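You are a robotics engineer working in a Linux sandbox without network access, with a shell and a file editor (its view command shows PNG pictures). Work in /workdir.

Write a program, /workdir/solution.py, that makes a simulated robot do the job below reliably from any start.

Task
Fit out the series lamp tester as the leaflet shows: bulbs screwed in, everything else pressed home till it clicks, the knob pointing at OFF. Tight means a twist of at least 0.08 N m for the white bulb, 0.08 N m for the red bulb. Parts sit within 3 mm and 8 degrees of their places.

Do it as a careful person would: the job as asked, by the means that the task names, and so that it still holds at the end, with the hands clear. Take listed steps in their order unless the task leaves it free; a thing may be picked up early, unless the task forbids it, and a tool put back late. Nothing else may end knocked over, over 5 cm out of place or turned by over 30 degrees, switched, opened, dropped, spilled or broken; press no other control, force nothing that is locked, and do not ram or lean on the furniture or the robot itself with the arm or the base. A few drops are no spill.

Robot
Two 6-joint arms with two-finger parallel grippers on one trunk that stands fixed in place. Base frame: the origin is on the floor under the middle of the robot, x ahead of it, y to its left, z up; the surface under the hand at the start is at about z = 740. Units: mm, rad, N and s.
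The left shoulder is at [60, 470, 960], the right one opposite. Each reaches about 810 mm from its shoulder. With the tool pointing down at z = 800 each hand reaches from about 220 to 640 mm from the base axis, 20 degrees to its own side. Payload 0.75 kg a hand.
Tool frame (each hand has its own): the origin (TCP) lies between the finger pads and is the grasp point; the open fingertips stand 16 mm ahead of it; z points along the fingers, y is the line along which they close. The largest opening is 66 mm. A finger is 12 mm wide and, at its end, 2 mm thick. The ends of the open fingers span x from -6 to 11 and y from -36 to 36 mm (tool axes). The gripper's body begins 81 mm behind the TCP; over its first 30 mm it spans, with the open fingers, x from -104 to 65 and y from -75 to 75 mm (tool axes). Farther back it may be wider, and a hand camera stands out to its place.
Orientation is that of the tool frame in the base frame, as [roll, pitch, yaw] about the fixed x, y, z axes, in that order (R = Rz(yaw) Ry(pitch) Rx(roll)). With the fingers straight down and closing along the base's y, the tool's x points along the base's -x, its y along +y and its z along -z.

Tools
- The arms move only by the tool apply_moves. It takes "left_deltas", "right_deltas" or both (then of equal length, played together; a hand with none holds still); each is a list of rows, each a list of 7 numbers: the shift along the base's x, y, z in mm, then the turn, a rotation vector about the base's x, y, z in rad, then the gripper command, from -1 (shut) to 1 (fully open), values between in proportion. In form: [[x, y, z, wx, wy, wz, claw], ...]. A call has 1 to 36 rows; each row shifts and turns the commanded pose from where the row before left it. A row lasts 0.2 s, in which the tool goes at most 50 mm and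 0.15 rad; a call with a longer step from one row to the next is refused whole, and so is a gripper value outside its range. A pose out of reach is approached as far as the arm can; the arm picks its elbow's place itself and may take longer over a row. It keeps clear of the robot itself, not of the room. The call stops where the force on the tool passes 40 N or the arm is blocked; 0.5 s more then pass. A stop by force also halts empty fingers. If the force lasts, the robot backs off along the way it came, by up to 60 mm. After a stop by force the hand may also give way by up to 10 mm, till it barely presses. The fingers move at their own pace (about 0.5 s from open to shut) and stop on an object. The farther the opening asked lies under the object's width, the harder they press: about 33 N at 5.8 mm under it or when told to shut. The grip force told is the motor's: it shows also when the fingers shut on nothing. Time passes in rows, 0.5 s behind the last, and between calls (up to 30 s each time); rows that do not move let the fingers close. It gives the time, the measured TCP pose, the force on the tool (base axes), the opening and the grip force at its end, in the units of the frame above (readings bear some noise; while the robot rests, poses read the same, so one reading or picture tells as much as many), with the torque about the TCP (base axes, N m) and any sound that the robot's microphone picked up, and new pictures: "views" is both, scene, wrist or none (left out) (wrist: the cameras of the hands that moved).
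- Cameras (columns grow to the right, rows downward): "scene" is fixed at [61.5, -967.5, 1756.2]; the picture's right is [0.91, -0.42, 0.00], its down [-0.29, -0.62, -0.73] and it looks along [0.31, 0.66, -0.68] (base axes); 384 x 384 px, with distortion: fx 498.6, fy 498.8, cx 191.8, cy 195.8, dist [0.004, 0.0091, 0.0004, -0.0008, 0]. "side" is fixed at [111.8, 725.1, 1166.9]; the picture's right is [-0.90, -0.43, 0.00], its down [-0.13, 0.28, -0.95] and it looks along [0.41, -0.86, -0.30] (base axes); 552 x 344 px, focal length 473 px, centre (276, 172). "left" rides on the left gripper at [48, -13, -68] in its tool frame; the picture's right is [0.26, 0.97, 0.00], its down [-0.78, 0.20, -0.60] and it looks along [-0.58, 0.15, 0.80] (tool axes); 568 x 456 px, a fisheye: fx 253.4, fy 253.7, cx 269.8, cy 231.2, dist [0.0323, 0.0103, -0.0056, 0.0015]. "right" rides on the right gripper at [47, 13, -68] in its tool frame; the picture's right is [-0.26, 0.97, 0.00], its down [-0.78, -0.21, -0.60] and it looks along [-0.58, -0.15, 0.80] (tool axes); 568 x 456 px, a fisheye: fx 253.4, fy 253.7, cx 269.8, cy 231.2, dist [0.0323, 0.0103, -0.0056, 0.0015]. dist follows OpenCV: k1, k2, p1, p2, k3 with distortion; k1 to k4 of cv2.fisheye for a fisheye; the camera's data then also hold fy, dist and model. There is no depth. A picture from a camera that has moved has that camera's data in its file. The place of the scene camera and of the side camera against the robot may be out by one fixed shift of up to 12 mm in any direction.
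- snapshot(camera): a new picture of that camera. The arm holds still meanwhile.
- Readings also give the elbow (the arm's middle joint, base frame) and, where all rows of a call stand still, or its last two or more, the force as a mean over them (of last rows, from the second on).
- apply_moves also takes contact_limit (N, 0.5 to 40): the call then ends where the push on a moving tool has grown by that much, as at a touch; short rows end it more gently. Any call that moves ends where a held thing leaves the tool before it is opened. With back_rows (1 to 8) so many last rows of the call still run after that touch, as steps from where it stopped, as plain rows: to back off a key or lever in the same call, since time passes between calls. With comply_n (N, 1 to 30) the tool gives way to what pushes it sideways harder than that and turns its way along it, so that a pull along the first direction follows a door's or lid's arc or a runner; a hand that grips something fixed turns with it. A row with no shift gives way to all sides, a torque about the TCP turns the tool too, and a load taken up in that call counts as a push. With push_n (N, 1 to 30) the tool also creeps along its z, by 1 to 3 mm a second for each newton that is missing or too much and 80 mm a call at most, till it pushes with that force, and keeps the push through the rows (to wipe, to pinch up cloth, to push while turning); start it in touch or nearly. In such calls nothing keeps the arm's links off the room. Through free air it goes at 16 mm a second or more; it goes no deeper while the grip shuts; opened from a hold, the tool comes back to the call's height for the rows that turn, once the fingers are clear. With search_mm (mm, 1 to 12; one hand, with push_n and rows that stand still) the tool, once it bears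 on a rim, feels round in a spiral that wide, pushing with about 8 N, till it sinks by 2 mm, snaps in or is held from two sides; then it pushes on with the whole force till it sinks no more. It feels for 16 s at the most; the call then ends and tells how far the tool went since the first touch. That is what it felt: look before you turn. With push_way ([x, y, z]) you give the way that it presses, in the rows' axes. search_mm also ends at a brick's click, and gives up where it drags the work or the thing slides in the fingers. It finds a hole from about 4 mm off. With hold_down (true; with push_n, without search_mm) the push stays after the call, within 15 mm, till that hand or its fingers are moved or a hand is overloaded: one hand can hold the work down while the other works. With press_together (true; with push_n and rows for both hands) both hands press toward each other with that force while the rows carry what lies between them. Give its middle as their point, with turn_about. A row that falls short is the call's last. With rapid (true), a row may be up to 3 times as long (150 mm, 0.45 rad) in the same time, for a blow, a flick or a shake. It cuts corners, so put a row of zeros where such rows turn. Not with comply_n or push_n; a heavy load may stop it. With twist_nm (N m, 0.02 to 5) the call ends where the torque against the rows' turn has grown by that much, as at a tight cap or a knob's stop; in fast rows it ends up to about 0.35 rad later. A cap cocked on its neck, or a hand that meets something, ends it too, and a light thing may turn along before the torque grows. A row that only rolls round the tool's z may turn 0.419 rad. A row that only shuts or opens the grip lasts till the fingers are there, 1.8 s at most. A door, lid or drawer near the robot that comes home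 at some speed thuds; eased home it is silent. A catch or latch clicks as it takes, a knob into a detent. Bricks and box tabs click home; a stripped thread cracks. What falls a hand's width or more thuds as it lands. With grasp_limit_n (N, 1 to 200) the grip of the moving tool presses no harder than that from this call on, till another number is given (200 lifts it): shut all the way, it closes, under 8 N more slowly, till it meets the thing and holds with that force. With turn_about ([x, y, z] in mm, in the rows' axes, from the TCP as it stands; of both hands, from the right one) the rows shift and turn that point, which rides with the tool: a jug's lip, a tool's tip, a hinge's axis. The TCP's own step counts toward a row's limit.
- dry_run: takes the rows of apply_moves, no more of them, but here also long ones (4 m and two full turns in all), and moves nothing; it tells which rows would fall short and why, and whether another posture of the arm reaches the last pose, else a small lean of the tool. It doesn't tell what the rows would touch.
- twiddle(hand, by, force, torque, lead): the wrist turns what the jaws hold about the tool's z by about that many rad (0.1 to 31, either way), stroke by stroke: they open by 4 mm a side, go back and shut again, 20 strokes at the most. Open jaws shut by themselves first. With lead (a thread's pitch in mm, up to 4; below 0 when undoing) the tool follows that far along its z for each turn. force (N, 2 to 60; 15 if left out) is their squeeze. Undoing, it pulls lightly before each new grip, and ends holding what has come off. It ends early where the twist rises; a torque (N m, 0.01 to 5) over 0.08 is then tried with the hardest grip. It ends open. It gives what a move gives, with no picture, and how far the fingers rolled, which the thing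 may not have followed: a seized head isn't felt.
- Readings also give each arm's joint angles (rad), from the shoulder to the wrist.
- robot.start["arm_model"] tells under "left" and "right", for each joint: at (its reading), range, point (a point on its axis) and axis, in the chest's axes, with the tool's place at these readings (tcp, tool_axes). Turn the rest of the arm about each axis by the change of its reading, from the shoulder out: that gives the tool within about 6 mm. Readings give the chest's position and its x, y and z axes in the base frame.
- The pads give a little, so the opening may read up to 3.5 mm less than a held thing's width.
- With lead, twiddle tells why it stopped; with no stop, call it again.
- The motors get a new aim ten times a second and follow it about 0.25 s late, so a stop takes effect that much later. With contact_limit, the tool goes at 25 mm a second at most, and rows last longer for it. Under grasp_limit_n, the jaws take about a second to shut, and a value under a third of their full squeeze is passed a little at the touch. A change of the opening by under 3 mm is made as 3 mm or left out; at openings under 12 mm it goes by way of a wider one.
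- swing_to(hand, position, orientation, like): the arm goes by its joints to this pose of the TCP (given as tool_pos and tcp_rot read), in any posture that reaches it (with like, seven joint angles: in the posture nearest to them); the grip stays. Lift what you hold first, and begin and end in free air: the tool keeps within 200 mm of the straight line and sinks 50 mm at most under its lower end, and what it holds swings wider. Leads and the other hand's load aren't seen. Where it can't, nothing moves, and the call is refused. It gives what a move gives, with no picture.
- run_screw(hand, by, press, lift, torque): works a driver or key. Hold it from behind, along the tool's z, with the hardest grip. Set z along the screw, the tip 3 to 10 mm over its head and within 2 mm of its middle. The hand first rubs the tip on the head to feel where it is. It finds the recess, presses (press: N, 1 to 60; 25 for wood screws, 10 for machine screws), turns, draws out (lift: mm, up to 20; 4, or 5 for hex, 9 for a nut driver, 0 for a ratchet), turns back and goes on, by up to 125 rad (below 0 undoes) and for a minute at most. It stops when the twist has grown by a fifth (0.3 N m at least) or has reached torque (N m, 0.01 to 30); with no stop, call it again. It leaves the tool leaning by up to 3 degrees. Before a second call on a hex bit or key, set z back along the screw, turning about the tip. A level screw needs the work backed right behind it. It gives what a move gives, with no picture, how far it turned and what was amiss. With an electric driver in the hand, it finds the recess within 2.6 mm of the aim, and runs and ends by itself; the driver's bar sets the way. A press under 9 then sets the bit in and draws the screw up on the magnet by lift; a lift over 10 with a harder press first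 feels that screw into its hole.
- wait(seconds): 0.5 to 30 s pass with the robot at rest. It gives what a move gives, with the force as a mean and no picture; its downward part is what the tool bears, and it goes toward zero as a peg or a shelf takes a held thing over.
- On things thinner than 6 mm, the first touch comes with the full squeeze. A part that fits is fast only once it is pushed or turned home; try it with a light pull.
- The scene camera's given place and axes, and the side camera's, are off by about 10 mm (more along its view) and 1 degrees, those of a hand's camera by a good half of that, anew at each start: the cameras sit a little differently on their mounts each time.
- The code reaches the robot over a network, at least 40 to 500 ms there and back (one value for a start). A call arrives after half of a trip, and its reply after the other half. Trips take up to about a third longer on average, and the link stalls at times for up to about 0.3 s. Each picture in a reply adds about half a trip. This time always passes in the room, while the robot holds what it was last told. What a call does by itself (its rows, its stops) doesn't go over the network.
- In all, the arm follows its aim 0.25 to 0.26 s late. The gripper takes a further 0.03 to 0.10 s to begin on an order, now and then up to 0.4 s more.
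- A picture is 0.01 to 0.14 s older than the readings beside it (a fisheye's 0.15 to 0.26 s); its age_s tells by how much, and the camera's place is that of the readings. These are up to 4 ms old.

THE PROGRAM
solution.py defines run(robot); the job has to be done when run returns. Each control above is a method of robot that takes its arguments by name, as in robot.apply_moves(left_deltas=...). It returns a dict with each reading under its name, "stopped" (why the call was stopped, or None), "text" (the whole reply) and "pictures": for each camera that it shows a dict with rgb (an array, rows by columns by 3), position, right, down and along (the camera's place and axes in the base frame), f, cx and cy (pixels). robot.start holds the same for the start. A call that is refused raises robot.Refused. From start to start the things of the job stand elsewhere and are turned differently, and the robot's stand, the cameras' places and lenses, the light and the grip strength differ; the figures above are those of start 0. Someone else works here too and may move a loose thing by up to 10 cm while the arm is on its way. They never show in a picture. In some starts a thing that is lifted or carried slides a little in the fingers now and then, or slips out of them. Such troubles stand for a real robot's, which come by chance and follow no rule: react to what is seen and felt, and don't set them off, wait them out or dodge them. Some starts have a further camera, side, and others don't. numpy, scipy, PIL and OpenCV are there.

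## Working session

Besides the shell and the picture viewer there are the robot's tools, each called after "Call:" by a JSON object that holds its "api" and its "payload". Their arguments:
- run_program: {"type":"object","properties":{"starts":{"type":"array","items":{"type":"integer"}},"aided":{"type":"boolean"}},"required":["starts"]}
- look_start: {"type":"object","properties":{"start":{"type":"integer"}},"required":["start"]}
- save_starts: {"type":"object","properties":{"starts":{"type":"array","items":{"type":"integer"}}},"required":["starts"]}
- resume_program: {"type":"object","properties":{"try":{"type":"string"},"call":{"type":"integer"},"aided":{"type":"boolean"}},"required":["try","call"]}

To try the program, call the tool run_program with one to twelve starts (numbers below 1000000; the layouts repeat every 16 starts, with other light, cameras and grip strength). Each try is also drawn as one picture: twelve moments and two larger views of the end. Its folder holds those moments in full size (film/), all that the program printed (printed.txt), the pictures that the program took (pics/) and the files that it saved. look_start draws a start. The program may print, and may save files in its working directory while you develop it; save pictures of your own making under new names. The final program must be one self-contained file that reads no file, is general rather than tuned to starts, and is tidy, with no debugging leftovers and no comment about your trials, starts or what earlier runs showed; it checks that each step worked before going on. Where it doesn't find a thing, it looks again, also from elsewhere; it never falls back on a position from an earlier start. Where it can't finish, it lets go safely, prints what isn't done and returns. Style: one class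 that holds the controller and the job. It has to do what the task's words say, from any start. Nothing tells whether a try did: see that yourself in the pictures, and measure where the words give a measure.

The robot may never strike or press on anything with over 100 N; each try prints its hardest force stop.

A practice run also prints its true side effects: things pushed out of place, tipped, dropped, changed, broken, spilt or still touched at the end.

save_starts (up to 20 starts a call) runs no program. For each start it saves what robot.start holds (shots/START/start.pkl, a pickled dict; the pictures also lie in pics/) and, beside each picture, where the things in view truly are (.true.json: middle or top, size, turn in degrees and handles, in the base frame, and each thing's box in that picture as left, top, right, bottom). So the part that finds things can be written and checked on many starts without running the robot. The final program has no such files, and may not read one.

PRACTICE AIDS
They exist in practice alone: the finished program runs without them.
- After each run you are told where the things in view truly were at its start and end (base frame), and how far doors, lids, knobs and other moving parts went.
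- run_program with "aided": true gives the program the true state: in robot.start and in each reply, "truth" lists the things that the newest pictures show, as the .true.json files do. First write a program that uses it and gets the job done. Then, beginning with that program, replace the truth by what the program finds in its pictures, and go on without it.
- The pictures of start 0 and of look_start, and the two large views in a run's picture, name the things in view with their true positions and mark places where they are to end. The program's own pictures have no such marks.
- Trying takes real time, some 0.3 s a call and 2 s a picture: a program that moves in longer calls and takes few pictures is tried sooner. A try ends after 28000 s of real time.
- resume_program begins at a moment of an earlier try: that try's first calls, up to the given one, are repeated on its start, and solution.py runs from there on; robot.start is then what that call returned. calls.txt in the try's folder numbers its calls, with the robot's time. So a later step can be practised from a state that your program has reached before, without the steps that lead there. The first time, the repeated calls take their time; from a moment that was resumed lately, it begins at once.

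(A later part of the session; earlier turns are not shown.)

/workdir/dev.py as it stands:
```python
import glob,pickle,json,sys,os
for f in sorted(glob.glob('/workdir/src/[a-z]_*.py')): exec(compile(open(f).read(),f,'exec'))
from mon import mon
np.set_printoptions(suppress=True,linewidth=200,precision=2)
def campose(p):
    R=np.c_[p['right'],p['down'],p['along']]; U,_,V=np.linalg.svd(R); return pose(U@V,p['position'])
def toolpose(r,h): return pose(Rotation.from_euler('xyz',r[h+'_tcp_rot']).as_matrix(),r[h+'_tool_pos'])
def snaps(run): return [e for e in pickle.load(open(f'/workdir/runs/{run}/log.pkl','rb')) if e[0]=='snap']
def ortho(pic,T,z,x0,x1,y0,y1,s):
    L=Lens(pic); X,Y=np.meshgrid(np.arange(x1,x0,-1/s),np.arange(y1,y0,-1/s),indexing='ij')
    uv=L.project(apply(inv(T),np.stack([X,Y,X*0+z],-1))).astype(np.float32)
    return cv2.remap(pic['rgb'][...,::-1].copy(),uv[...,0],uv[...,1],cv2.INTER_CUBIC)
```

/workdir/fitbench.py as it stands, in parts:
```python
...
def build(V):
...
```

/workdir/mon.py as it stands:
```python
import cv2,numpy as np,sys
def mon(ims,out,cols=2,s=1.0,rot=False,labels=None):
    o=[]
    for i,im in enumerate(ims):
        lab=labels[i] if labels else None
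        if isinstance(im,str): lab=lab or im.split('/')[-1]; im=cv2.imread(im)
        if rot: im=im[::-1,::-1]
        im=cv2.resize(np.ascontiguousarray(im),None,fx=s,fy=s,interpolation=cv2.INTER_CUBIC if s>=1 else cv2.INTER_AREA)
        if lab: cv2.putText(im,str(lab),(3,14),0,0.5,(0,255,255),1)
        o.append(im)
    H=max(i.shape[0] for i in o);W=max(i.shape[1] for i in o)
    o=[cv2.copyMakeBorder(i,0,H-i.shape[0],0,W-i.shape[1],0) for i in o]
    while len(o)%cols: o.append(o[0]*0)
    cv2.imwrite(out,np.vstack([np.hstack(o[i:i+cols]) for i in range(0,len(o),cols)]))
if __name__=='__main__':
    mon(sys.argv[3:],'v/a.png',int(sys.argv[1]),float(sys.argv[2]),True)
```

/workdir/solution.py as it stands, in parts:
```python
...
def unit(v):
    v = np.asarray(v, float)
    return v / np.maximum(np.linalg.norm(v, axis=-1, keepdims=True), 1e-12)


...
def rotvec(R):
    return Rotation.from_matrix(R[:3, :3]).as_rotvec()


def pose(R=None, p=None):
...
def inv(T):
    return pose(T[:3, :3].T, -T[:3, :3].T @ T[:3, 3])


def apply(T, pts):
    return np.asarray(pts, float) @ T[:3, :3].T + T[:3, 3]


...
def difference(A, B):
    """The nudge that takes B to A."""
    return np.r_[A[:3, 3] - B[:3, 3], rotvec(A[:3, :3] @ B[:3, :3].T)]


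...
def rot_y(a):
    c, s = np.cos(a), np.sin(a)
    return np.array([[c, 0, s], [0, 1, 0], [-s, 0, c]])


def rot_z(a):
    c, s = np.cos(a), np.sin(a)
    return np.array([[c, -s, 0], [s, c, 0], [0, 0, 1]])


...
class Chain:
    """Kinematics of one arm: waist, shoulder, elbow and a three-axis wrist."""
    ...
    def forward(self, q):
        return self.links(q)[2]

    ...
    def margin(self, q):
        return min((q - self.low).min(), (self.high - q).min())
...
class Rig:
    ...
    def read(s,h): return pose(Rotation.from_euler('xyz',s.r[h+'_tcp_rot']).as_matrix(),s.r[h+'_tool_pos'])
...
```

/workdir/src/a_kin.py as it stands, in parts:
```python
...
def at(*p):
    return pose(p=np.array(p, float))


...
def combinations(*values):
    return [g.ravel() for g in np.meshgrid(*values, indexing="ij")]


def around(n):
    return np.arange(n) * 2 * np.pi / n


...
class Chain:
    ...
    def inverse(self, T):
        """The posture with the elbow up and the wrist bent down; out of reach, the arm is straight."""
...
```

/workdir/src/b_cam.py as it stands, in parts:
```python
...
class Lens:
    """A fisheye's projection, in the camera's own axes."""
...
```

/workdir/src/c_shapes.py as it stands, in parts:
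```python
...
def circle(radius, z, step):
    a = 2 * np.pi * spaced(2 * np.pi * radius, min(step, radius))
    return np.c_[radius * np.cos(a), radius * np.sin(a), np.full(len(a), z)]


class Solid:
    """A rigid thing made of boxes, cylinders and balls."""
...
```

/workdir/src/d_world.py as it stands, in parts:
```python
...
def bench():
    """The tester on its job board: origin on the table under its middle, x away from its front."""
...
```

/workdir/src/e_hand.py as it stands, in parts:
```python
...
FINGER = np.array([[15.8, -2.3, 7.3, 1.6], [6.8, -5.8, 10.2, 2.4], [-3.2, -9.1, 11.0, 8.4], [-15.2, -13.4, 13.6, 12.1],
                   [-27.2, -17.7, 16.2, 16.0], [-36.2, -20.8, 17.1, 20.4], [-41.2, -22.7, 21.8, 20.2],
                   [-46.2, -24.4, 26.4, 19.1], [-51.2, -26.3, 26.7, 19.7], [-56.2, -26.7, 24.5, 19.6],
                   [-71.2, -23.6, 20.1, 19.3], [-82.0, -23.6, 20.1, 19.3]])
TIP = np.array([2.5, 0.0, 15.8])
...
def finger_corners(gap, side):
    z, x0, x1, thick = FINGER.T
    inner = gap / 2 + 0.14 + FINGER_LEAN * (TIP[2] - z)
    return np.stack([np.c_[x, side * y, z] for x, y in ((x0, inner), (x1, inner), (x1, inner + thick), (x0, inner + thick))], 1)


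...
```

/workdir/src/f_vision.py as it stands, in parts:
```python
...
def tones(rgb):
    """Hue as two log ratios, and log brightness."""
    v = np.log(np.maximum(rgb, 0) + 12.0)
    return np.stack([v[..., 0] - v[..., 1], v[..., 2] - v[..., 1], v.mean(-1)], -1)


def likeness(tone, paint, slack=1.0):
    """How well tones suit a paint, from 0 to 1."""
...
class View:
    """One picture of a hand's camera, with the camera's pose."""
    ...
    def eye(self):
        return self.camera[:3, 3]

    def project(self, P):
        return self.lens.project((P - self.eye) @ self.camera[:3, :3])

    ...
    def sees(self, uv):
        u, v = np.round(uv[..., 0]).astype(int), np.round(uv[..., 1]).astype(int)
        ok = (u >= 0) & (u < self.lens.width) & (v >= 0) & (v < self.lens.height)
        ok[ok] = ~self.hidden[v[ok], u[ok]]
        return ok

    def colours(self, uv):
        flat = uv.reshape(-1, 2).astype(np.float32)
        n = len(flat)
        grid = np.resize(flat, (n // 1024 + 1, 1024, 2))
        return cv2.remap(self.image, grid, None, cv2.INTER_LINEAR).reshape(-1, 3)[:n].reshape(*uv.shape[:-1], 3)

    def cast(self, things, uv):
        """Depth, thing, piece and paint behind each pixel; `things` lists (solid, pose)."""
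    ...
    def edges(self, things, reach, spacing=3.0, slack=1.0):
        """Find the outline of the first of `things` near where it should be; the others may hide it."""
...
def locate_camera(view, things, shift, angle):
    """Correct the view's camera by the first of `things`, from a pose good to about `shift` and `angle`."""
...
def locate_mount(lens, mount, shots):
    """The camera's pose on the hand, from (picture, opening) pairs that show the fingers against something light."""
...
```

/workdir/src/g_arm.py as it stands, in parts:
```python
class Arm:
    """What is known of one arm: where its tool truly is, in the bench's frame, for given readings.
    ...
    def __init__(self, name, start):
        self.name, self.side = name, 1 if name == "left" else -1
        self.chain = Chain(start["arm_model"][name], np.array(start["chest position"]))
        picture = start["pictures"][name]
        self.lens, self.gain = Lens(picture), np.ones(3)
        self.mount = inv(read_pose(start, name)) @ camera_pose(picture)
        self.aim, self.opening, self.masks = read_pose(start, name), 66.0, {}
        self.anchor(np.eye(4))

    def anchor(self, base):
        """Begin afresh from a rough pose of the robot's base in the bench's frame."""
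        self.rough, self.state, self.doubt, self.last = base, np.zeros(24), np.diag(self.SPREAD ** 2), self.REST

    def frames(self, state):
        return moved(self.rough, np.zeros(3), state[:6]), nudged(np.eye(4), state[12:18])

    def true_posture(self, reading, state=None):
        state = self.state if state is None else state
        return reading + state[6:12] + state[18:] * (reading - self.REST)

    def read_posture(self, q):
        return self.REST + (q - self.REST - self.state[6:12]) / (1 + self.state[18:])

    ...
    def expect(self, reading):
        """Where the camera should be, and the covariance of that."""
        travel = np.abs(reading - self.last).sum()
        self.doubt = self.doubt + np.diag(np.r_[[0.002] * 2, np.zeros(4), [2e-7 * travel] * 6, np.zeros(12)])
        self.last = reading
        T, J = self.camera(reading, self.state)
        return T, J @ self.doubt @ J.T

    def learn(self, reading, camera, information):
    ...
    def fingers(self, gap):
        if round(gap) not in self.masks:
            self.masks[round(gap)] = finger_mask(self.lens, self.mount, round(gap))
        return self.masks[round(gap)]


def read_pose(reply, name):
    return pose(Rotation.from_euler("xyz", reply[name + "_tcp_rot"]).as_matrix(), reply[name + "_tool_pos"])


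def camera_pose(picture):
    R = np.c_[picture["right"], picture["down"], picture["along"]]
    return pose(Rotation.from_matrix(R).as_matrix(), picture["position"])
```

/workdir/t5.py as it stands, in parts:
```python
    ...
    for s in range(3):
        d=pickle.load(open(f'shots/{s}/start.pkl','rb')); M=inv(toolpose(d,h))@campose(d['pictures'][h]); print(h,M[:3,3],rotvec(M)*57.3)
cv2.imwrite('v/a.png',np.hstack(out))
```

View /workdir/v/a.png

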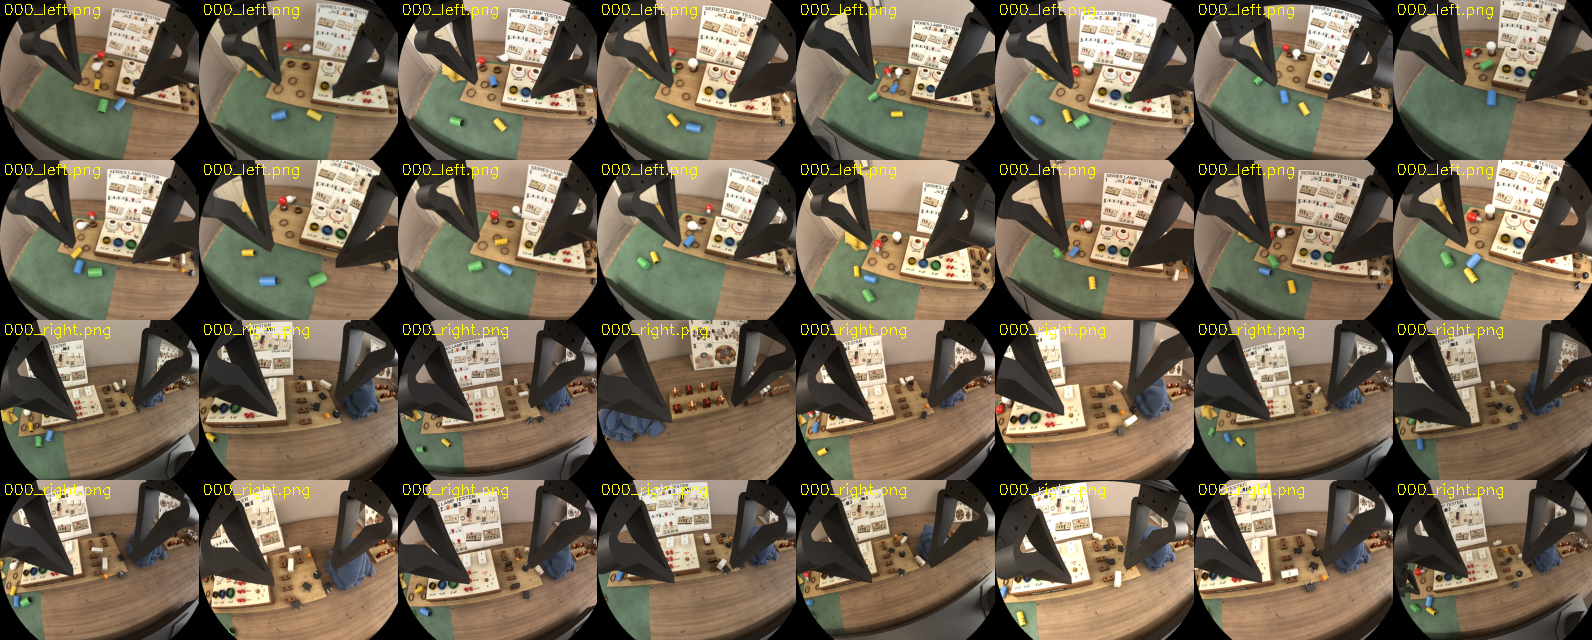

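```bash
cd /workdir && cat >> src/e_hand.py <<'EOF'


def finger_points(gap):
    points = []
    for side in (-1, 1):
        C = finger_corners(gap, side).reshape(len(FINGER), -1)
        for z in np.r_[TIP[2]:-10:-3.2, -13:-82:-7.5]:
            ring = np.array([np.interp(-z, -FINGER[:, 0], c) for c in C.T]).reshape(4, 3)
            for a, b in zip(ring, np.roll(ring, 1, 0)):
                points.append(np.linspace(a, b, int(np.linalg.norm(b - a) / (4.5 if z > -10 else 9)) + 1, endpoint=False))
    return np.concatenate(points)


def body_points(side):
    """Points on the gripper's rail, its two cameras and the wrist."""
    body = Solid([Box(-7.5, 0, -100, -70, 65, 150, BLACK), Box(52, -14 * side, -92, -64, 28, 28, BLACK),
                  Box(-82, 0, -132, -92, 44, 46, BLACK), Box(-10, 0, -210, -100, 80, 70, BLACK)])
    points = np.concatenate([piece.skin(step) for piece, step in zip(body.pieces, (15, 14, 16, 28))])
    return points[body.distance(points) > -1]
EOF
cat > src/h_space.py <<'EOF'


class Space:
    """The distance to the nearest thing, up to FAR, on a grid over the table."""

    CELL, FAR, CORNER, SHAPE = 2.0, 24.0, np.array([-360.0, -600.0, 0.0]), np.array([360, 600, 160])

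    def __init__(self, grid=None):
        heights = np.minimum(np.arange(self.SHAPE[2]) * self.CELL, self.FAR)
        self.grid = np.broadcast_to((4 * heights).astype(np.int8), self.SHAPE).copy() if grid is None else grid.copy()

    @classmethod
    def patches(cls, solid, T):
        """The distances round each piece of a thing, with their places in the grid."""
        patches = []
        for piece in solid.pieces:
            skin = apply(T, piece.skin(max(piece.reach / 3, 2.0)))
            low, high = (np.clip((corner - cls.CORNER) / cls.CELL, 0, cls.SHAPE).astype(int)
                         for corner in (skin.min(0) - cls.FAR, skin.max(0) + cls.FAR + 2 * cls.CELL))
            cells = np.moveaxis(np.indices(high - low, np.float32), 0, -1) + low.astype(np.float32)
            distance = piece.distance(apply(inv(T), (cells * cls.CELL + cls.CORNER).reshape(-1, 3)))
            patches.append((tuple(map(slice, low, high)), np.round(4 * distance.clip(-cls.FAR, cls.FAR)).astype(np.int8).reshape(high - low)))
        return patches

    def add(self, patches):
        for place, values in patches:
            np.minimum(self.grid[place], values, out=self.grid[place])
        return self

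    def distance(self, P):
        i = np.clip(((P - self.CORNER) / self.CELL + 0.5).astype(np.int32), 0, (self.SHAPE - 1).astype(np.int32))
        return np.minimum(self.grid[i[..., 0], i[..., 1], i[..., 2]] / np.float32(4), P[..., 2])

    def clearance(self, poses, points, needs=0.0):
        """For each pose: by how much the points clear everything, beyond what each needs."""
        chunks = np.array_split(poses.astype(np.float32), len(poses) * len(points) // 400000 + 1)
        return np.concatenate([(self.distance(apply(T, points.astype(np.float32))) - needs).min(1) for T in chunks])
EOF
cat >> src/f_vision.py <<'EOF'


def plan_view(view, solid, height):
    """The rough pose of the bench in a view whose camera is given in the robot's frame, and how well it matches."""
    cell, paints = 4.0, (CREAM, RED, BLUE, GREEN, YELLOW, BOARD)
    x, y = np.meshgrid(np.arange(50, 1100, cell), np.arange(-750, 750, cell), indexing="ij")
    uv = view.project(np.stack([x, y, np.full_like(x, height + PLATE)], -1))
    tone, seen = tones(view.colours(uv)), view.sees(uv)
    maps = [cv2.GaussianBlur(np.float32(likeness(tone, paint, 1.5) * seen), (0, 0), 1.5) for paint in paints]
    u, v = combinations(*[np.arange(-50, 51) * cell] * 2)
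    best = 0.0, None
    for yaw in np.radians(np.arange(-32, 33, 4)):
        top = solid.cast(np.array([0, 0, 1e5]), unit(np.c_[u, v, np.full_like(u, PLATE - 1e5)] @ rot_z(yaw)))[2].reshape(101, 101)
        score = 0
        for paint, seen_paint in zip(paints, maps):
            mask = top == paint
            template = np.float32(mask / max(mask.sum(), 1) - ~mask / (~mask).sum())
            score = score + cv2.filter2D(seen_paint, -1, template, borderType=cv2.BORDER_CONSTANT) / len(paints)
        k = score.argmax()
        if score.flat[k] > best[0]:
            best = score.flat[k], pose(rot_z(yaw), [x.flat[k], y.flat[k], height])
    return best
EOF
cat > src/m_job.py <<'EOF'


# ---------------------------------------------------------------- the controller and the job

TABLE_HEIGHT = 740.0
FRICTION = np.array([0.004, 0.009, 0.005, 0.003, 0.002, 0.002])
EFFORT = np.array([1.0, 1.0, 1.0, 0.5, 0.5, 0.4])


class Trouble(Exception):
    """A step did not work out."""


def pointing(azimuth, lean, roll=0.0):
    """The tool's axes when it leans from straight down toward an azimuth; with no roll its camera hangs below."""
    return rot_z(azimuth) @ rot_y(np.pi - lean) @ rot_z(roll)


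class Job:
    def __init__(self, robot):
        self.robot, self.now = robot, robot.start
        self.left, self.right = self.arms = [Arm(name, robot.start) for name in ("left", "right")]
        self.bench = bench()
        self.fixed = self.space = Space()
        self.views, self.parts, self.active = [], [], None

    # ------------------------------------------------------------ moving

    def reading(self, arm):
        return arm.chain.inverse(read_pose(self.now, arm.name))

    def posture(self, arm):
        return arm.true_posture(self.reading(arm))

    def tool(self, arm):
        return arm.tool(self.posture(arm))

    def gap(self, arm):
        return self.now[arm.name + "_finger_gap"]

    def send(self, arm, aims, still=0, **options):
        """Take the arm's aim through these poses of the base frame; tells why the call stopped, if it did."""
        steps = []
        for T in aims:
            step = difference(T, arm.aim)
            n = int(max(np.linalg.norm(step[:3]) / 48, np.linalg.norm(step[3:]) / 0.145)) + 1
            steps += [step / n] * n
            arm.aim = T
        rows = [[*map(float, step), arm.opening / 33 - 1] for step in steps + [np.zeros(6)] * still]
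        for k in range(0, len(rows), 36):
            self.now = self.robot.apply_moves(**{arm.name + "_deltas": rows[k:k + 36]}, **options)
            if self.now["stopped"] or "push_n" in options:
                arm.aim, arm.way = read_pose(self.now, arm.name), np.zeros(6)
            if self.now["stopped"]:
                return self.now["stopped"]
        return None

    def follow(self, arm, postures, **options):
        """Go through true postures, leading each joint by what its friction and sag hold it back."""
        last = self.reading(arm)
        lead = arm.chain.inverse(arm.aim) - last - arm.way * FRICTION
        aims = []
        for q in arm.read_posture(np.array(postures)):
            moving = np.abs(q - last) > 0.0012
            arm.way, last = np.where(moving, np.sign(q - last), arm.way), np.where(moving, q, last)
            aims.append(arm.chain.forward(last + lead + arm.way * FRICTION))
        return self.send(arm, aims, **options)

    def route(self, arm, goal, points):
        """Postures from here to the goal, raised at the shoulder as far as it takes to stay clear."""
        start, best = self.posture(arm), (-np.inf, None)
        for lift in (0.0, 0.06, 0.12, 0.2, 0.3, 0.45, 0.6):
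            up = np.array([0, -lift, 0, 0, 0, 0])
            corners = [start, start + up, goal + up, goal] if lift else [start, goal]
            path = np.concatenate([self.stride(arm, a, b) for a, b in zip(corners, corners[1:])])
            fine = np.linspace(np.r_[[start], path[:-1]], path, 4, axis=1).reshape(-1, 6)
            clear = self.space.clearance(arm.tool(fine), points)
            away = np.minimum(*(np.abs(fine - end) @ EFFORT for end in (start, goal)))
            spare = (clear - np.minimum(min(clear[0], clear[-1]) - 2 + 60 * away, 20)).min()
            if spare >= 0:
                return path
            best = max(best, (spare, path), key=lambda entry: entry[0])
        if best[0] < -10:
            raise Trouble("no free way")
        return best[1]

    @staticmethod
    def stride(arm, a, b):
        T = arm.chain.forward(np.linspace(a, b, 9))
        steps = np.array([difference(B, A) for A, B in zip(T, T[1:])])
        n = 8 * max(np.linalg.norm(steps[:, :3], axis=1).max() / 38, np.linalg.norm(steps[:, 3:], axis=1).max() / 0.13)
        return np.linspace(a, b, int(max(n, np.abs(b - a).max() / 0.2)) + 2)[1:]

    def outline(self, arm):
        """Points on the hand and on what it holds."""
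        return np.r_[finger_points(self.gap(arm))[::2], arm.body]

    def travel(self, arm, goal):
        if self.active is not arm and self.active is not None:
            self.park(self.active)
        self.active = arm
        if self.follow(arm, self.route(arm, goal, self.outline(arm))):
            raise Trouble("the arm was stopped on its way: " + self.now["stopped"])

    def park(self, arm):
        self.active = arm
        self.travel(arm, np.array([0.0, -0.35, 1.55, 0.0, 1.5, 0.0]))
        self.active = None

    def grip(self, arm, opening, **options):
        arm.opening = float(np.clip(opening, 0, 66))
        self.send(arm, [], still=2, **options)

    # ------------------------------------------------------------ looking

    def picture(self, arm):
        return self.robot.snapshot(camera=arm.name)["pictures"][arm.name]["rgb"]

    def scenery(self):
        return [(self.bench, np.eye(4))]

    def snap(self, arm):
        """Take a picture, place its camera by the bench and learn from that."""
        reading = self.reading(arm)
        camera, doubt = arm.expect(reading)
        view = View(self.picture(arm), arm.lens, camera, arm.fingers(self.gap(arm)), arm.gain)
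        spread = np.sqrt(np.diag(doubt))
        information, view.found = locate_camera(view, self.scenery(), 1.0 + spread[:3].max(), 0.003 + spread[3:].max())
        if view.found > 0.2:
            arm.learn(reading, view.camera, information)
            self.balance(arm, view)
        view.camera, view.arm = arm.camera(reading, arm.state)[0], arm
        self.views.append(view)
        return view

    def balance(self, arm, view):
        """Set the camera's colour gains so that the tester's plate looks cream."""
        uv = arm.lens.pixels[::8, ::8].reshape(-1, 2)
        uv = uv[view.sees(uv)]
        uv = uv[view.cast(self.scenery(), uv)[3] == CREAM]
        if len(uv) > 150:
            arm.whites.append(np.array([215, 202, 167]) / np.percentile(view.colours(uv) / arm.gain, 65, axis=0))
            arm.gain = np.median(arm.whites, 0)
            view.balance(arm.gain)

    def viewpoints(self, arm, target, distance):
        """Postures from which the camera sees the target beside the fingers, and the camera's directions from it."""
        azimuth, lean, roll = combinations(around(12), np.radians([8, 22, 36, 50, 64]), around(12))
        R = pointing(azimuth, lean, roll)
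        ways = -R @ unit([-0.2, -0.08 * arm.side, 1.0])
        T = pose(R, target + distance * ways - R @ arm.mount[:3, 3])
        q = arm.posture(T)
        ok = np.flatnonzero((arm.chain.margin(q) > 0.05) & (ways[:, 2] > 0.45))
        ok = ok[self.space.clearance(T[ok], self.outline(arm)) > 20]
        sight = target + ways[ok, None] * np.arange(40, distance, 8.0)[:, None]
        ok = ok[self.space.distance(sight).min(1) > 6]
        return q[ok], ways[ok]

    def look(self, arm, target, distance, others=(), apart=0.7):
        """A picture of the target, from as far `apart` from the `others` as is handy; None where it is out of sight."""
        q, ways = self.viewpoints(arm, target, distance)
        if not len(q):
            return None
        cost = 0.12 * np.abs(q - self.posture(arm)) @ EFFORT + 0.3 * (1 - ways[:, 2])
        for view in others:
            cost += np.maximum(apart - np.arccos(np.clip(ways @ unit(view.eye - target), -1, 1)), 0)
        self.travel(arm, q[cost.argmin()])
        return self.snap(arm)

    # ------------------------------------------------------------ getting to know the place

    def find_mount(self, arm):
        """Place the hand's camera by the fingers that it sees."""
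        for lean, height in ((65, 390), (80, 430), (50, 390)):
            self.travel(arm, arm.chain.inverse(pose(pointing(0, np.radians(lean)), [540, 400 * arm.side, TABLE_HEIGHT + height])))
            shots = []
            for opening in (12, 36, 66):
                self.grip(arm, opening)
                shots.append((self.picture(arm), self.gap(arm)))
            mount, found = locate_mount(arm.lens, arm.mount, shots)
            if found > 0.3:
                arm.mount, arm.masks = mount, {}
                return
        raise Trouble("the fingers were not made out")

    def find_bench(self, arm):
        """Find the tester from above and tie the arm to it."""
        for x, y in ((440, 80), (440, -20), (400, 220), (480, 120)):
            reach = pose(pointing(-0.5 * arm.side, 0.35, -0.5 * arm.side), [x, y * arm.side, TABLE_HEIGHT + 270])
            self.travel(arm, arm.chain.inverse(reach))
            reading = self.reading(arm)
            view = View(self.picture(arm), arm.lens, arm.chain.forward(reading) @ arm.mount, arm.fingers(self.gap(arm)), arm.gain)
            match, where = plan_view(view, self.bench, TABLE_HEIGHT)
            if match > 0.08:
                view.camera = inv(where) @ view.camera
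                locate_camera(view, self.scenery(), 15, 0.05)
                self.balance(arm, view)
                information, found = locate_camera(view, self.scenery(), 5, 0.02)
                if found > 0.25:
                    arm.anchor(inv(where))
                    arm.learn(reading, view.camera, information)
                    return
        raise Trouble("the tester was not found")

    def calibrate(self, arm):
        """Look at the tester with the wrist turned in many ways."""
        seen = [self.posture(arm)]
        for k in range(6):
            q, _ = self.viewpoints(arm, np.array([-20, 40 * arm.side, PLATE]), (250, 210)[k % 2])
            novelty = np.linalg.norm((q[:, None] - np.array(seen)) * [3, 2, 2, 1, 1.5, 0.5], axis=-1).min(1)
            seen.append(q[(np.minimum(novelty, 1.0 + 0.2 * k) - 0.15 * np.abs(q - seen[-1]) @ EFFORT).argmax()])
            self.travel(arm, seen[-1])
            self.snap(arm)
EOF
python3 - <<'EOF'
s=open('/workdir/src/g_arm.py').read()
s=s.replace("self.lens, self.gain = Lens(picture), np.ones(3)","self.lens, self.gain, self.whites = Lens(picture), np.ones(3), []")
s=s.replace("self.aim, self.opening, self.masks = read_pose(start, name), 66.0, {}\n        self.anchor(np.eye(4))","self.aim, self.way, self.opening = read_pose(start, name), np.zeros(6), 66.0\n        self.body, self.masks = body_points(self.side), {}\n        self.anchor(at(-500, 0, -TABLE_HEIGHT))")
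open('/workdir/src/g_arm.py','w').write(s)
EOF
cat > tap.py <<'EOF'


import pickle, traceback, zlib
class Tap:
    """dev only: records every call"""
    def __init__(s,robot):
        s.r=robot; s.start=robot.start; s.Refused=robot.Refused; s.f=open('calls.pkl','wb'); s.n=0; s.truth=robot.start.get('truth'); s.put('start',{},robot.start)
    def put(s,name,kw,out):
        out=dict(out)
        if out.get('truth'): s.truth=out['truth']
        if out.get('pictures'): out['pictures']={c:{**p,'rgb':cv2.imencode('.png',p['rgb'])[1].tobytes()} for c,p in out['pictures'].items()}
        pickle.dump((name,kw,out),s.f); s.f.flush()
    def note(s,*a): pickle.dump(('note',a,None),s.f)
    def __getattr__(s,name):
        def call(**kw):
            out=getattr(s.r,name)(**kw); s.n+=1; s.put(name,kw,out); return out
        return call
np.set_printoptions(suppress=True,linewidth=200,precision=2)
EOF
cat > exp5.py <<'EOF'
def run(robot):
    job=Job(Tap(robot)); t0=time.time(); out=[]
    job.park(job.right)
    for arm in job.arms:
        job.find_mount(arm); job.space=Space(); job.find_bench(arm)
        base=arm.frames(arm.state)[0]
        job.space=Space().add(Space.patches(Solid([Box(0,0,0,90,250,720,0),Box(270,0,0,280,160,1200,0),Box(0,0,0,120,210,330,0),Box(0,520*arm.side,0,120,400,260,0)]),np.eye(4)))
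        job.calibrate(arm)
        for x,y in ([(-190,60),(-150,280),(90,280)] if arm.side>0 else [(-110,-280),(70,-280)]):
            vs=[]
            for k in range(2):
                v=job.look(arm,np.array([x,y,20.]),290,vs)
                if v: vs.append(v)
        # close views of each part, by the truth
        tr=job.robot.truth; tr=tr['things'] if isinstance(tr,dict) else tr
        print(arm.name,[round(v.found,2) for v in job.views if v.arm is arm],arm.gain,inv(arm.frames(arm.state)[0])[:3,3],arm.state[6:18]*np.r_[[1e3]*6,1,1,1,1e3,1e3,1e3],time.time()-t0)
    pickle.dump([(v.arm.name,cv2.imencode('.png',v.raw)[1].tobytes(),v.camera,np.packbits(v.fingers),v.arm.gain,v.found) for v in job.views],open('views.pkl','wb'))
EOF
cat > build.sh <<'EOF'
#!/bin/bash
# build.sh [tail]: src + (tap + dev tail)
cd /workdir; if [ -n "$1" ]; then cat src/[a-y]_*.py tap.py $1 > solution.py; else cat src/[a-z]_*.py > solution.py; fi; python3 -m py_compile solution.py && wc -l solution.py
EOF
chmod +x build.sh; ./build.sh exp5.py
cat > t13.py <<'EOF'
from dev import *
B=bench()
for s in range(0,16,3):
    d=pickle.load(open(f'shots/{s}/start.pkl','rb'))
    for h in('left','right'):
        a=Arm(h,d); t=time.time(); v=View(d['pictures'][h]['rgb'],a.lens,camera_pose(d['pictures'][h]),a.fingers(66),1)
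        m,w=plan_view(v,B,740); print(s,h,round(m,3),w[:3,3],np.degrees(rotvec(w))[2].round(),round(time.time()-t,2),end=' ')
        v.camera=inv(w)@v.camera; print(locate_camera(v,[(B,np.eye(4))],15,.05)[1].round(2),locate_camera(v,[(B,np.eye(4))],5,.02)[1])
print(len(finger_points(66)),len(a.body)); t=time.time(); S=Space().add(Space.patches(B,np.eye(4))); print(time.time()-t)
q=np.array([.3,.4,1.2,.5,1,-2.]); print(a.posture(a.tool(q))-q, a.chain.forward(np.array(d['right_joint angles'])[Chain.JOINTS])-read_pose(d,'right'))
EOF
python3 t13.py
```

```text
1063 solution.py
0 left 0.15 [542. -62. 740.] -8.0 0.53 0.34 0.33814383753418703
0 right 0.191 [394.  90. 740.] -32.0 0.49 0.02 0.02635648472298287
3 left 0.265 [522.  90. 740.] 0.0 0.5 0.48 0.48167489680092723
3 right 0.099 [ 454. -450.  740.] -28.0 0.5 0.01 0.010903230253534684
6 left 0.209 [558. -18. 740.] -8.0 0.48 0.4 0.4014071995692224
6 right 0.148 [382.  74. 740.] -32.0 0.49 0.03 0.02860579039181346
9 left 0.273 [570.  -6. 740.] 0.0 0.48 0.35 0.35094460708456443
9 right 0.228 [562. -50. 740.] 0.0 0.5 0.41 0.4064683300456171
12 left 0.345 [494. 130. 740.] 0.0 0.49 0.45 0.4463928845065787
12 right 0.137 [498. 138. 740.] 4.0 0.49 0.37 0.3676706295674526
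15 left 0.239 [510. -54. 740.] -8.0 0.49 0.44 0.44000990206026924
15 right 0.173 [522. -38. 740.] 4.0 0.5 0.43 0.425435827773903
528 388
0.4373743534088135
[-0. -0.  0.  0.  0.  0.] [[-0.    0.    0.    0.16]
 [ 0.   -0.   -0.   -0.12]
 [-0.   -0.    0.    0.45]
 [ 0.    0.    0.    0.  ]]
```

```bash
cd /workdir && python3 - <<'EOF'
s=open('src/f_vision.py').read()
s=s.replace("(CREAM, RED, BLUE, GREEN, YELLOW, BOARD)","(CREAM, CREAM, RED, BLUE, GREEN, YELLOW, BOARD)")
s=s.replace("score = score + cv2.filter2D(seen_paint, -1, template, borderType=cv2.BORDER_CONSTANT) / len(paints)","score = score + np.sqrt(cv2.filter2D(seen_paint, -1, template, borderType=cv2.BORDER_CONSTANT).clip(0)) / len(paints)")
open('src/f_vision.py','w').write(s)
s=open('src/m_job.py').read()
s=s.replace("match > 0.08","match > 0.2")
open('src/m_job.py','w').write(s)
s=open('tap.py').read()
s=s.replace("if out.get('truth'): s.truth=out['truth']","""for t in out.get('truth') or []:
            if 'centre' in t and not any(u['name']==t['name'] and np.linalg.norm(np.subtract(u['centre'],t['centre']))<5 for u in s.all): s.all.append(t)
        if out.get('truth'): s.truth=out['truth']""").replace("s.n=0;","s.n=0; s.all=[];")
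open('tap.py','w').write(s)
s=open('exp5.py').read()
s=s.replace("""        tr=job.robot.truth; tr=tr['things'] if isinstance(tr,dict) else tr
""","""        tr=job.robot.all; c=np.array([t for t in tr if t['name']=='series lamp tester'][0]['centre']); c[2]=740
        job.space=Space().add(Space.patches(Solid([Box(0,0,0,50,250,720,0),Box(290,0,0,280,160,1200,0),Box(0,0,0,80,210,330,0),Box(0,560*arm.side,0,100,400,260,0)]),np.eye(4)))
        for t in list(tr):
            if any(w in t['name'] for w in (('bulb','capacitor') if arm.side>0 else ('link','fuse','knob','lens'))):
                vs=[]
                for k in range(2):
                    v=job.look(arm,np.array(t['centre'])-c,175,vs,0.9)
                    if v: vs.append(v)
""").replace("open('views.pkl','wb'))","open('views.pkl','wb')); pickle.dump(job.robot.all,open('truth.pkl','wb'))")
open('exp5.py','w').write(s)
EOF
python3 t13.py | head -12; ./build.sh exp5.py; python3 -c "
import pickle;l=pickle.load(open('/workdir/runs/006_start0/log.pkl','rb'));print(type(l[0][1]['truth']),str(l[0][1]['truth'])[:200])"
```

```text
0 left 0.316 [550. -58. 740.] -4.0 0.6 0.34 0.33828457345037394
0 right 0.3 [ 986. -558.  740.] 32.0 0.57 0.03 0.031156456661798504
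3 left 0.472 [522.  90. 740.] 0.0 0.56 0.48 0.48167489680092723
3 right 0.247 [1026. -546.  740.] -32.0 0.56 0.02 0.023669525599414102
6 left 0.345 [566. -14. 740.] -4.0 0.56 0.4 0.40353984935932097
6 right 0.279 [ 982. -554.  740.] 32.0 0.62 0.03 0.026331392221849773
9 left 0.457 [566.  -6. 740.] -4.0 0.59 0.35 0.3512575379769546
9 right 0.481 [562. -50. 740.] 0.0 0.57 0.41 0.4064683300456171
12 left 0.575 [494. 130. 740.] 0.0 0.57 0.45 0.4463928845065787
12 right 0.304 [506. 142. 740.] 8.0 0.59 0.37 0.36761731486530314
15 left 0.409 [510. -54. 740.] -8.0 0.6 0.44 0.44000990206026924
15 right 0.393 [522. -38. 740.] 4.0 0.61 0.43 0.425435827773903
1072 solution.py
<class 'list'> [{'name': 'white bulb', 'centre': [590.0, 219.0, 769.0], 'size': [45.0, 45.0, 74.0], 'yaw': 25.0, 'tilt': 78, 'foot_top_z': [735.0, 802.0]}, {'name': 'red bulb', 'centre': [674.0, 241.0, 768.0], 'size
```

Call:
{"api": "run_program", "payload": {"starts": [0], "aided": true}}

```text
start 0: the program crashed; ended at 13 s after 10 calls; force stops 0; side effects: none; picture: runs/007_start0/film.png
truly, at the start (base frame, mm): white bulb middle [590.0, 219.0, 769.0], turned 25.0 degrees; red bulb middle [674.0, 241.0, 768.0], turned 176.0 degrees; china fuse carrier middle [670.0, -437.0, 757.0], turned -90.0 degrees; china fuse carrier middle [630.0, -365.0, 768.0], turned -90.0 degrees; yellow test capacitor middle [476.0, 186.0, 762.0], turned -76.0 degrees; blue test capacitor middle [415.0, 66.0, 760.0], turned 128.0 degrees; green test capacitor middle [389.0, 131.0, 757.0], turned 4.0 degrees; black shorting link middle [625.0, -310.0, 768.0], turned 12.0 degrees; black shorting link middle [444.0, -431.0, 753.0], turned -1.0 degrees; black shorting link middle [598.0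, -407.0, 755.0], turned 175.0 degrees; regulator knob middle [501.0, -359.0, 758.0], turned -144.0 degrees; orange neon lens middle [526.0, -438.0, 748.0], turned 96.0 degrees; series lamp tester middle [560.0, -65.0, 782.0], turned -90.0 degrees; tester job board middle [560.0, -65.0, 753.0], turned -90.0 degrees
truly, at the end (base frame, mm): white bulb middle [590.0, 219.0, 769.0], turned 25.0 degrees; red bulb middle [674.0, 241.0, 768.0], turned 176.0 degrees; china fuse carrier middle [670.0, -437.0, 757.0], turned -90.0 degrees; china fuse carrier middle [630.0, -365.0, 768.0], turned -90.0 degrees; yellow test capacitor middle [476.0, 186.0, 762.0], turned -76.0 degrees; blue test capacitor middle [415.0, 66.0, 760.0], turned 128.0 degrees; green test capacitor middle [389.0, 131.0, 757.0], turned 4.0 degrees; black shorting link middle [625.0, -310.0, 768.0], turned 12.0 degrees; black shorting link middle [444.0, -431.0, 753.0], turned -1.0 degrees; black shorting link middle [598.0, -407.0, 755.0], turned 175.0 degrees; regulator knob middle [501.0, -359.0, 758.0], turned -144.0 degrees; orange neon lens middle [526.0, -438.0, 748.0], turned 96.0 degrees; series lamp tester middle [560.0, -65.0, 782.0], turned -90.0 degrees; tester job board middle [560.0, -65.0, 753.0], turned -90.0 degrees; tester leaflet middle [836.0, 9.0, 873.0], turned -91.0 degrees; blue work t-shirt middle [527.0, -562.0, 784.0], its own corners (two of the hem, then the upper outer ends) [[434.0, -570.0, 743.0], [537.0, -544.0, 742.0], [446.0, -687.0, 752.0], [459.0, -503.0, 741.0]], the middle of its top edge [636.0, -593.0, 744.0], 12% lying open
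Traceback (most recent call last):
  File "solution.py", line 1056, in run
    job.calibrate(arm)
    ~~~~~~~~~~~~~^^^^^
  File "solution.py", line 1026, in calibrate
    seen.append(q[(np.minimum(novelty, 1.0 + 0.2 * k) - 0.15 * np.abs(q - seen[-1]) @ EFFORT).argmax()])
                  ~~~~~~~~~~~~~~~~~~~~~~~~~~~~~~~~~~~~~~~~~~~~~~~~~~~~~~~~~~~~~~~~~~~~~~~~~~~~~~~~~~^^
ValueError: attempt to get argmax of an empty sequence
```

```bash
cd /workdir && sed -i 's/Box(0,0,0,120,210,330,0)/Box(0,0,0,62,210,330,0)/; s/Box(0,0,0,90,250,720,0)/Box(0,0,0,45,250,720,0)/; s/Box(0,0,0,50,250,720,0)/Box(0,0,0,25,250,720,0)/; s/Box(0,0,0,80,210,330,0)/Box(0,0,0,70,210,330,0)/' exp5.py && ./build.sh exp5.py
```

```text
1072 solution.py
```

Call:
{"api": "run_program", "payload": {"starts": [0], "aided": true}}

```text
start 0: the program ran to its end; ended at 156 s after 112 calls; force stops 0; side effects: none; picture: runs/008_start0/film.png
truly, at the start (base frame, mm): white bulb middle [590.0, 219.0, 769.0], turned 25.0 degrees; red bulb middle [674.0, 241.0, 768.0], turned 176.0 degrees; china fuse carrier middle [670.0, -437.0, 757.0], turned -90.0 degrees; china fuse carrier middle [630.0, -365.0, 768.0], turned -90.0 degrees; yellow test capacitor middle [476.0, 186.0, 762.0], turned -76.0 degrees; blue test capacitor middle [415.0, 66.0, 760.0], turned 128.0 degrees; green test capacitor middle [389.0, 131.0, 757.0], turned 4.0 degrees; black shorting link middle [625.0, -310.0, 768.0], turned 12.0 degrees; black shorting link middle [444.0, -431.0, 753.0], turned -1.0 degrees; black shorting link middle [598.0, -407.0, 755.0], turned 175.0 degrees; regulator knob middle [501.0, -359.0, 758.0], turned -144.0 degrees; orange neon lens middle [526.0, -438.0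, 748.0], turned 96.0 degrees; series lamp tester middle [560.0, -65.0, 782.0], turned -90.0 degrees; tester job board middle [560.0, -65.0, 753.0], turned -90.0 degrees
truly, at the end (base frame, mm): white bulb middle [590.0, 219.0, 769.0], turned 25.0 degrees; red bulb middle [674.0, 241.0, 768.0], turned 176.0 degrees; china fuse carrier middle [670.0, -437.0, 757.0], turned -90.0 degrees; china fuse carrier middle [630.0, -365.0, 768.0], turned -90.0 degrees; yellow test capacitor middle [476.0, 186.0, 762.0], turned -76.0 degrees; blue test capacitor middle [415.0, 66.0, 760.0], turned 128.0 degrees; green test capacitor middle [389.0, 131.0, 757.0], turned 4.0 degrees; black shorting link middle [625.0, -310.0, 768.0], turned 12.0 degrees; black shorting link middle [444.0, -431.0, 753.0], turned -1.0 degrees; black shorting link middle [598.0, -407.0, 755.0], turned 175.0 degrees; regulator knob middle [501.0, -359.0, 758.0], turned -144.0 degrees; orange neon lens middle [526.0, -438.0, 748.0], turned 96.0 degrees; blue work t-shirt middle [527.0, -562.0, 784.0], its own corners (two of the hem, then the upper outer ends) [[434.0, -570.0, 743.0], [537.0, -544.0, 742.0], [446.0, -687.0, 752.0], [459.0, -503.0, 741.0]], the middle of its top edge [636.0, -593.0, 744.0], 12% lying open; series lamp tester middle [560.0, -65.0, 782.0], turned -90.0 degrees; tester job board middle [560.0, -65.0, 753.0], turned -90.0 degrees; dark running coil middle [515.0, -870.0, 774.0], turned 0.0 degrees
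left [np.float64(0.42), np.float64(0.43), np.float64(0.35), np.float64(0.42), np.float64(0.34), np.float64(0.45), np.float64(0.5), np.float64(0.08), np.float64(0.44), np.float64(0.29), np.float64(0.22), np.float64(0.37), np.float64(0.28), np.float64(0.16), np.float64(0.07), np.float64(0.3), np.float64(0.29), np.float64(0.17), np.float64(0.31), np.float64(0.15), np.float64(0.15), np.float64(0.28)] [1.07 1.14 1.16] [594.89 -34.5  735.19] [-45.58  17.37 -24.19 -12.68 -15.11  30.39   0.57  -1.31  -0.66   4.01  -3.45  -1.72] 46.583043336868286
right [np.float64(0.52), np.float64(0.3), np.float64(0.42), np.float64(0.52), np.float64(0.41), np.float64(0.36), np.float64(0.22), np.float64(0.38), np.float64(0.39), np.float64(0.45), np.float64(0.07), np.float64(0.25), np.float64(0.11), np.float64(0.41), np.float64(0.44), np.float64(0.25), np.float64(0.08), np.float64(0.32), np.float64(0.34), np.float64(0.25), np.float64(0.29), np.float64(0.4), np.float64(0.1), np.float64(0.27)] [1.   0.99 0.99] [553.06 -51.19 763.91] [ 36.88 -21.35 -19.37 -34.72  40.3   37.8    1.21  -0.35   1.13   1.51   1.18   1.63] 95.25876808166504
```

```bash
cd /workdir && cat >> dev.py <<'EOF'
def calls(run):
    out=[]
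    with open(f'/workdir/runs/{run}/calls.pkl','rb') as f:
        while True:
            try: e=pickle.load(f)
            except (EOFError,pickle.UnpicklingError): return out
            if e[2] and e[2].get('pictures'):
                for p in e[2]['pictures'].values(): p['rgb']=cv2.imdecode(np.frombuffer(p['rgb'],np.uint8),1)
            out.append(e)
class Done(BaseException): pass
class Replay:
    class Refused(Exception): pass
    def __init__(s,run,stop=10**9):
        s.c=[e for e in calls(run) if e[0]!='note']; s.start=s.c[0][2]; s.n=0; s.stop=stop
    def note(s,*a): pass
    def __getattr__(s,name):
        def call(**kw):
            s.n+=1
            if s.n>=min(len(s.c),s.stop): raise Done()
            assert s.c[s.n][0]==name,(s.n,name,s.c[s.n][0]); return s.c[s.n][2]
        return call
def loadviews(run):
    lens={h:Lens(p) for h,p in calls1(run)['pictures'].items() if h in('left','right')}; V=[]
    for h,png,cam,f,gain,found in pickle.load(open(f'/workdir/runs/{run}/views.pkl','rb')):
        v=View(cv2.imdecode(np.frombuffer(png,np.uint8),1),lens[h],cam,np.unpackbits(f).reshape(456,568),gain); v.hand=h; v.found=found; V.append(v)
    return V
def calls1(run):
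    e=pickle.load(open(f'/workdir/runs/{run}/calls.pkl','rb'))[2]
    for p in e['pictures'].values(): p['rgb']=cv2.imdecode(np.frombuffer(p['rgb'],np.uint8),1)
    return e
def draw(v,things,s=1,box=None,only=None):
    im=cv2.resize(np.clip(v.image,0,255).astype(np.uint8)[...,::-1],None,fx=s,fy=s,interpolation=cv2.INTER_CUBIC)
    for k in (range(len(things)) if only is None else only):
        e=v.edges([things[k]]+things[:k]+things[k+1:],2,3.0 if s<3 else 2.0)
        for u in e.uv: cv2.circle(im,tuple(int(round((c+.5)*s-.5)) for c in u),0 if s<3 else 1,(255,0,255),-1)
    if box is not None:
        c,r=box; u,w=v.project(np.array(c,float)); im=cv2.getRectSubPix(im,(2*r*s,2*r*s),((u+.5)*s,(w+.5)*s))
    return im
EOF
cat > t14.py <<'EOF'
from dev import *
def learn(self,reading,camera,H,old=Arm.learn):
    T,J=self.camera(reading,self.state); d=difference(camera,T); P=apply(T,np.array([0,-100,150.]))
    old(self,reading,camera,H); T2,_=self.camera(reading,self.state)
    print(self.name[0],'innov',d[:3],d[3:]*1e3,'post',np.linalg.norm(difference(camera,T2)[:3]).round(2),reading)
Arm.learn=learn
Tap=lambda r:r
src=open('exp5.py').read(); src=src[:src.index('        # close')]; exec(src.replace('job.park(job.right)','job.park(job.right)'))
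try: run(Replay(sys.argv[1]))
except (Done,AssertionError) as e: print(repr(e))
EOF
python3 t14.py 008_start0 2>&1 | head -14; python3 - <<'EOF'
from dev import *
V=loadviews('008_start0'); B=bench()
mon([draw(v,[(B,np.eye(4))]) for v in V[6:12]+V[28:32]+V[13:15]],'v/a.png',4,0.7,True,['%.2f'%v.found for v in V[6:12]+V[28:32]+V[13:15]])
EOF
```

```text
l innov [-11.3   10.53   4.26] [-40.34 -12.8   34.81] post 0.19 [ 0.85  0.43  1.19 -0.2   1.21  0.94]
l innov [-6.62 -3.93  2.64] [ 8.09 21.65 -0.78] post 1.82 [ 0.87  0.48  1.51 -0.35  0.62  1.06]
l innov [-0.24 -2.01 -2.26] [-12.11  -2.86 -19.97] post 1.22 [0.64 0.65 1.34 0.44 0.64 0.3 ]
l innov [-3.83 -1.47 -3.8 ] [-8.81  9.21 -0.34] post 1.13 [0.68 0.82 0.74 0.14 1.27 0.11]
l innov [2.46 2.1  1.09] [ 0.05 -0.21 15.11] post 0.64 [ 1.12  0.92  0.87 -0.9   1.11 -0.17]
l innov [ 1.9  -2.66  1.65] [-14.11  -9.47   4.23] post 1.06 [ 1.1   0.54  1.88 -2.06  0.59 -0.25]
l innov [-1.86 -1.69 -0.96] [ -3.5  -22.81 -15.6 ] post 1.73 [ 0.96  0.64  1.41 -0.61  0.67 -2.84]
l innov [ 2.46  0.   -1.77] [ 11.08 -14.16  -1.22] post 2.13 [ 0.87  0.39  1.41  0.24  1.08 -2.91]
l innov [-2.03  0.44 -1.26] [ 6.42 10.44 -2.76] post 0.66 [ 0.98  0.56  1.21 -0.34  1.58 -2.17]
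l innov [-0.8  -2.41  1.06] [ 11.25  -0.74 -10.61] post 1.94 [ 0.47  0.48  1.2   0.11  1.54 -1.12]
l innov [-1.49  0.62  3.35] [-6.11  0.98  1.52] post 3.26 [ 0.35  0.62  0.98  0.06  1.18 -1.27]
l innov [3.22 1.66 4.25] [-4.64 -6.18  9.02] post 1.36 [ 0.9   0.82  1.02 -0.91  1.26 -1.  ]
AssertionError((36, 'apply_moves', 'snapshot'))
```

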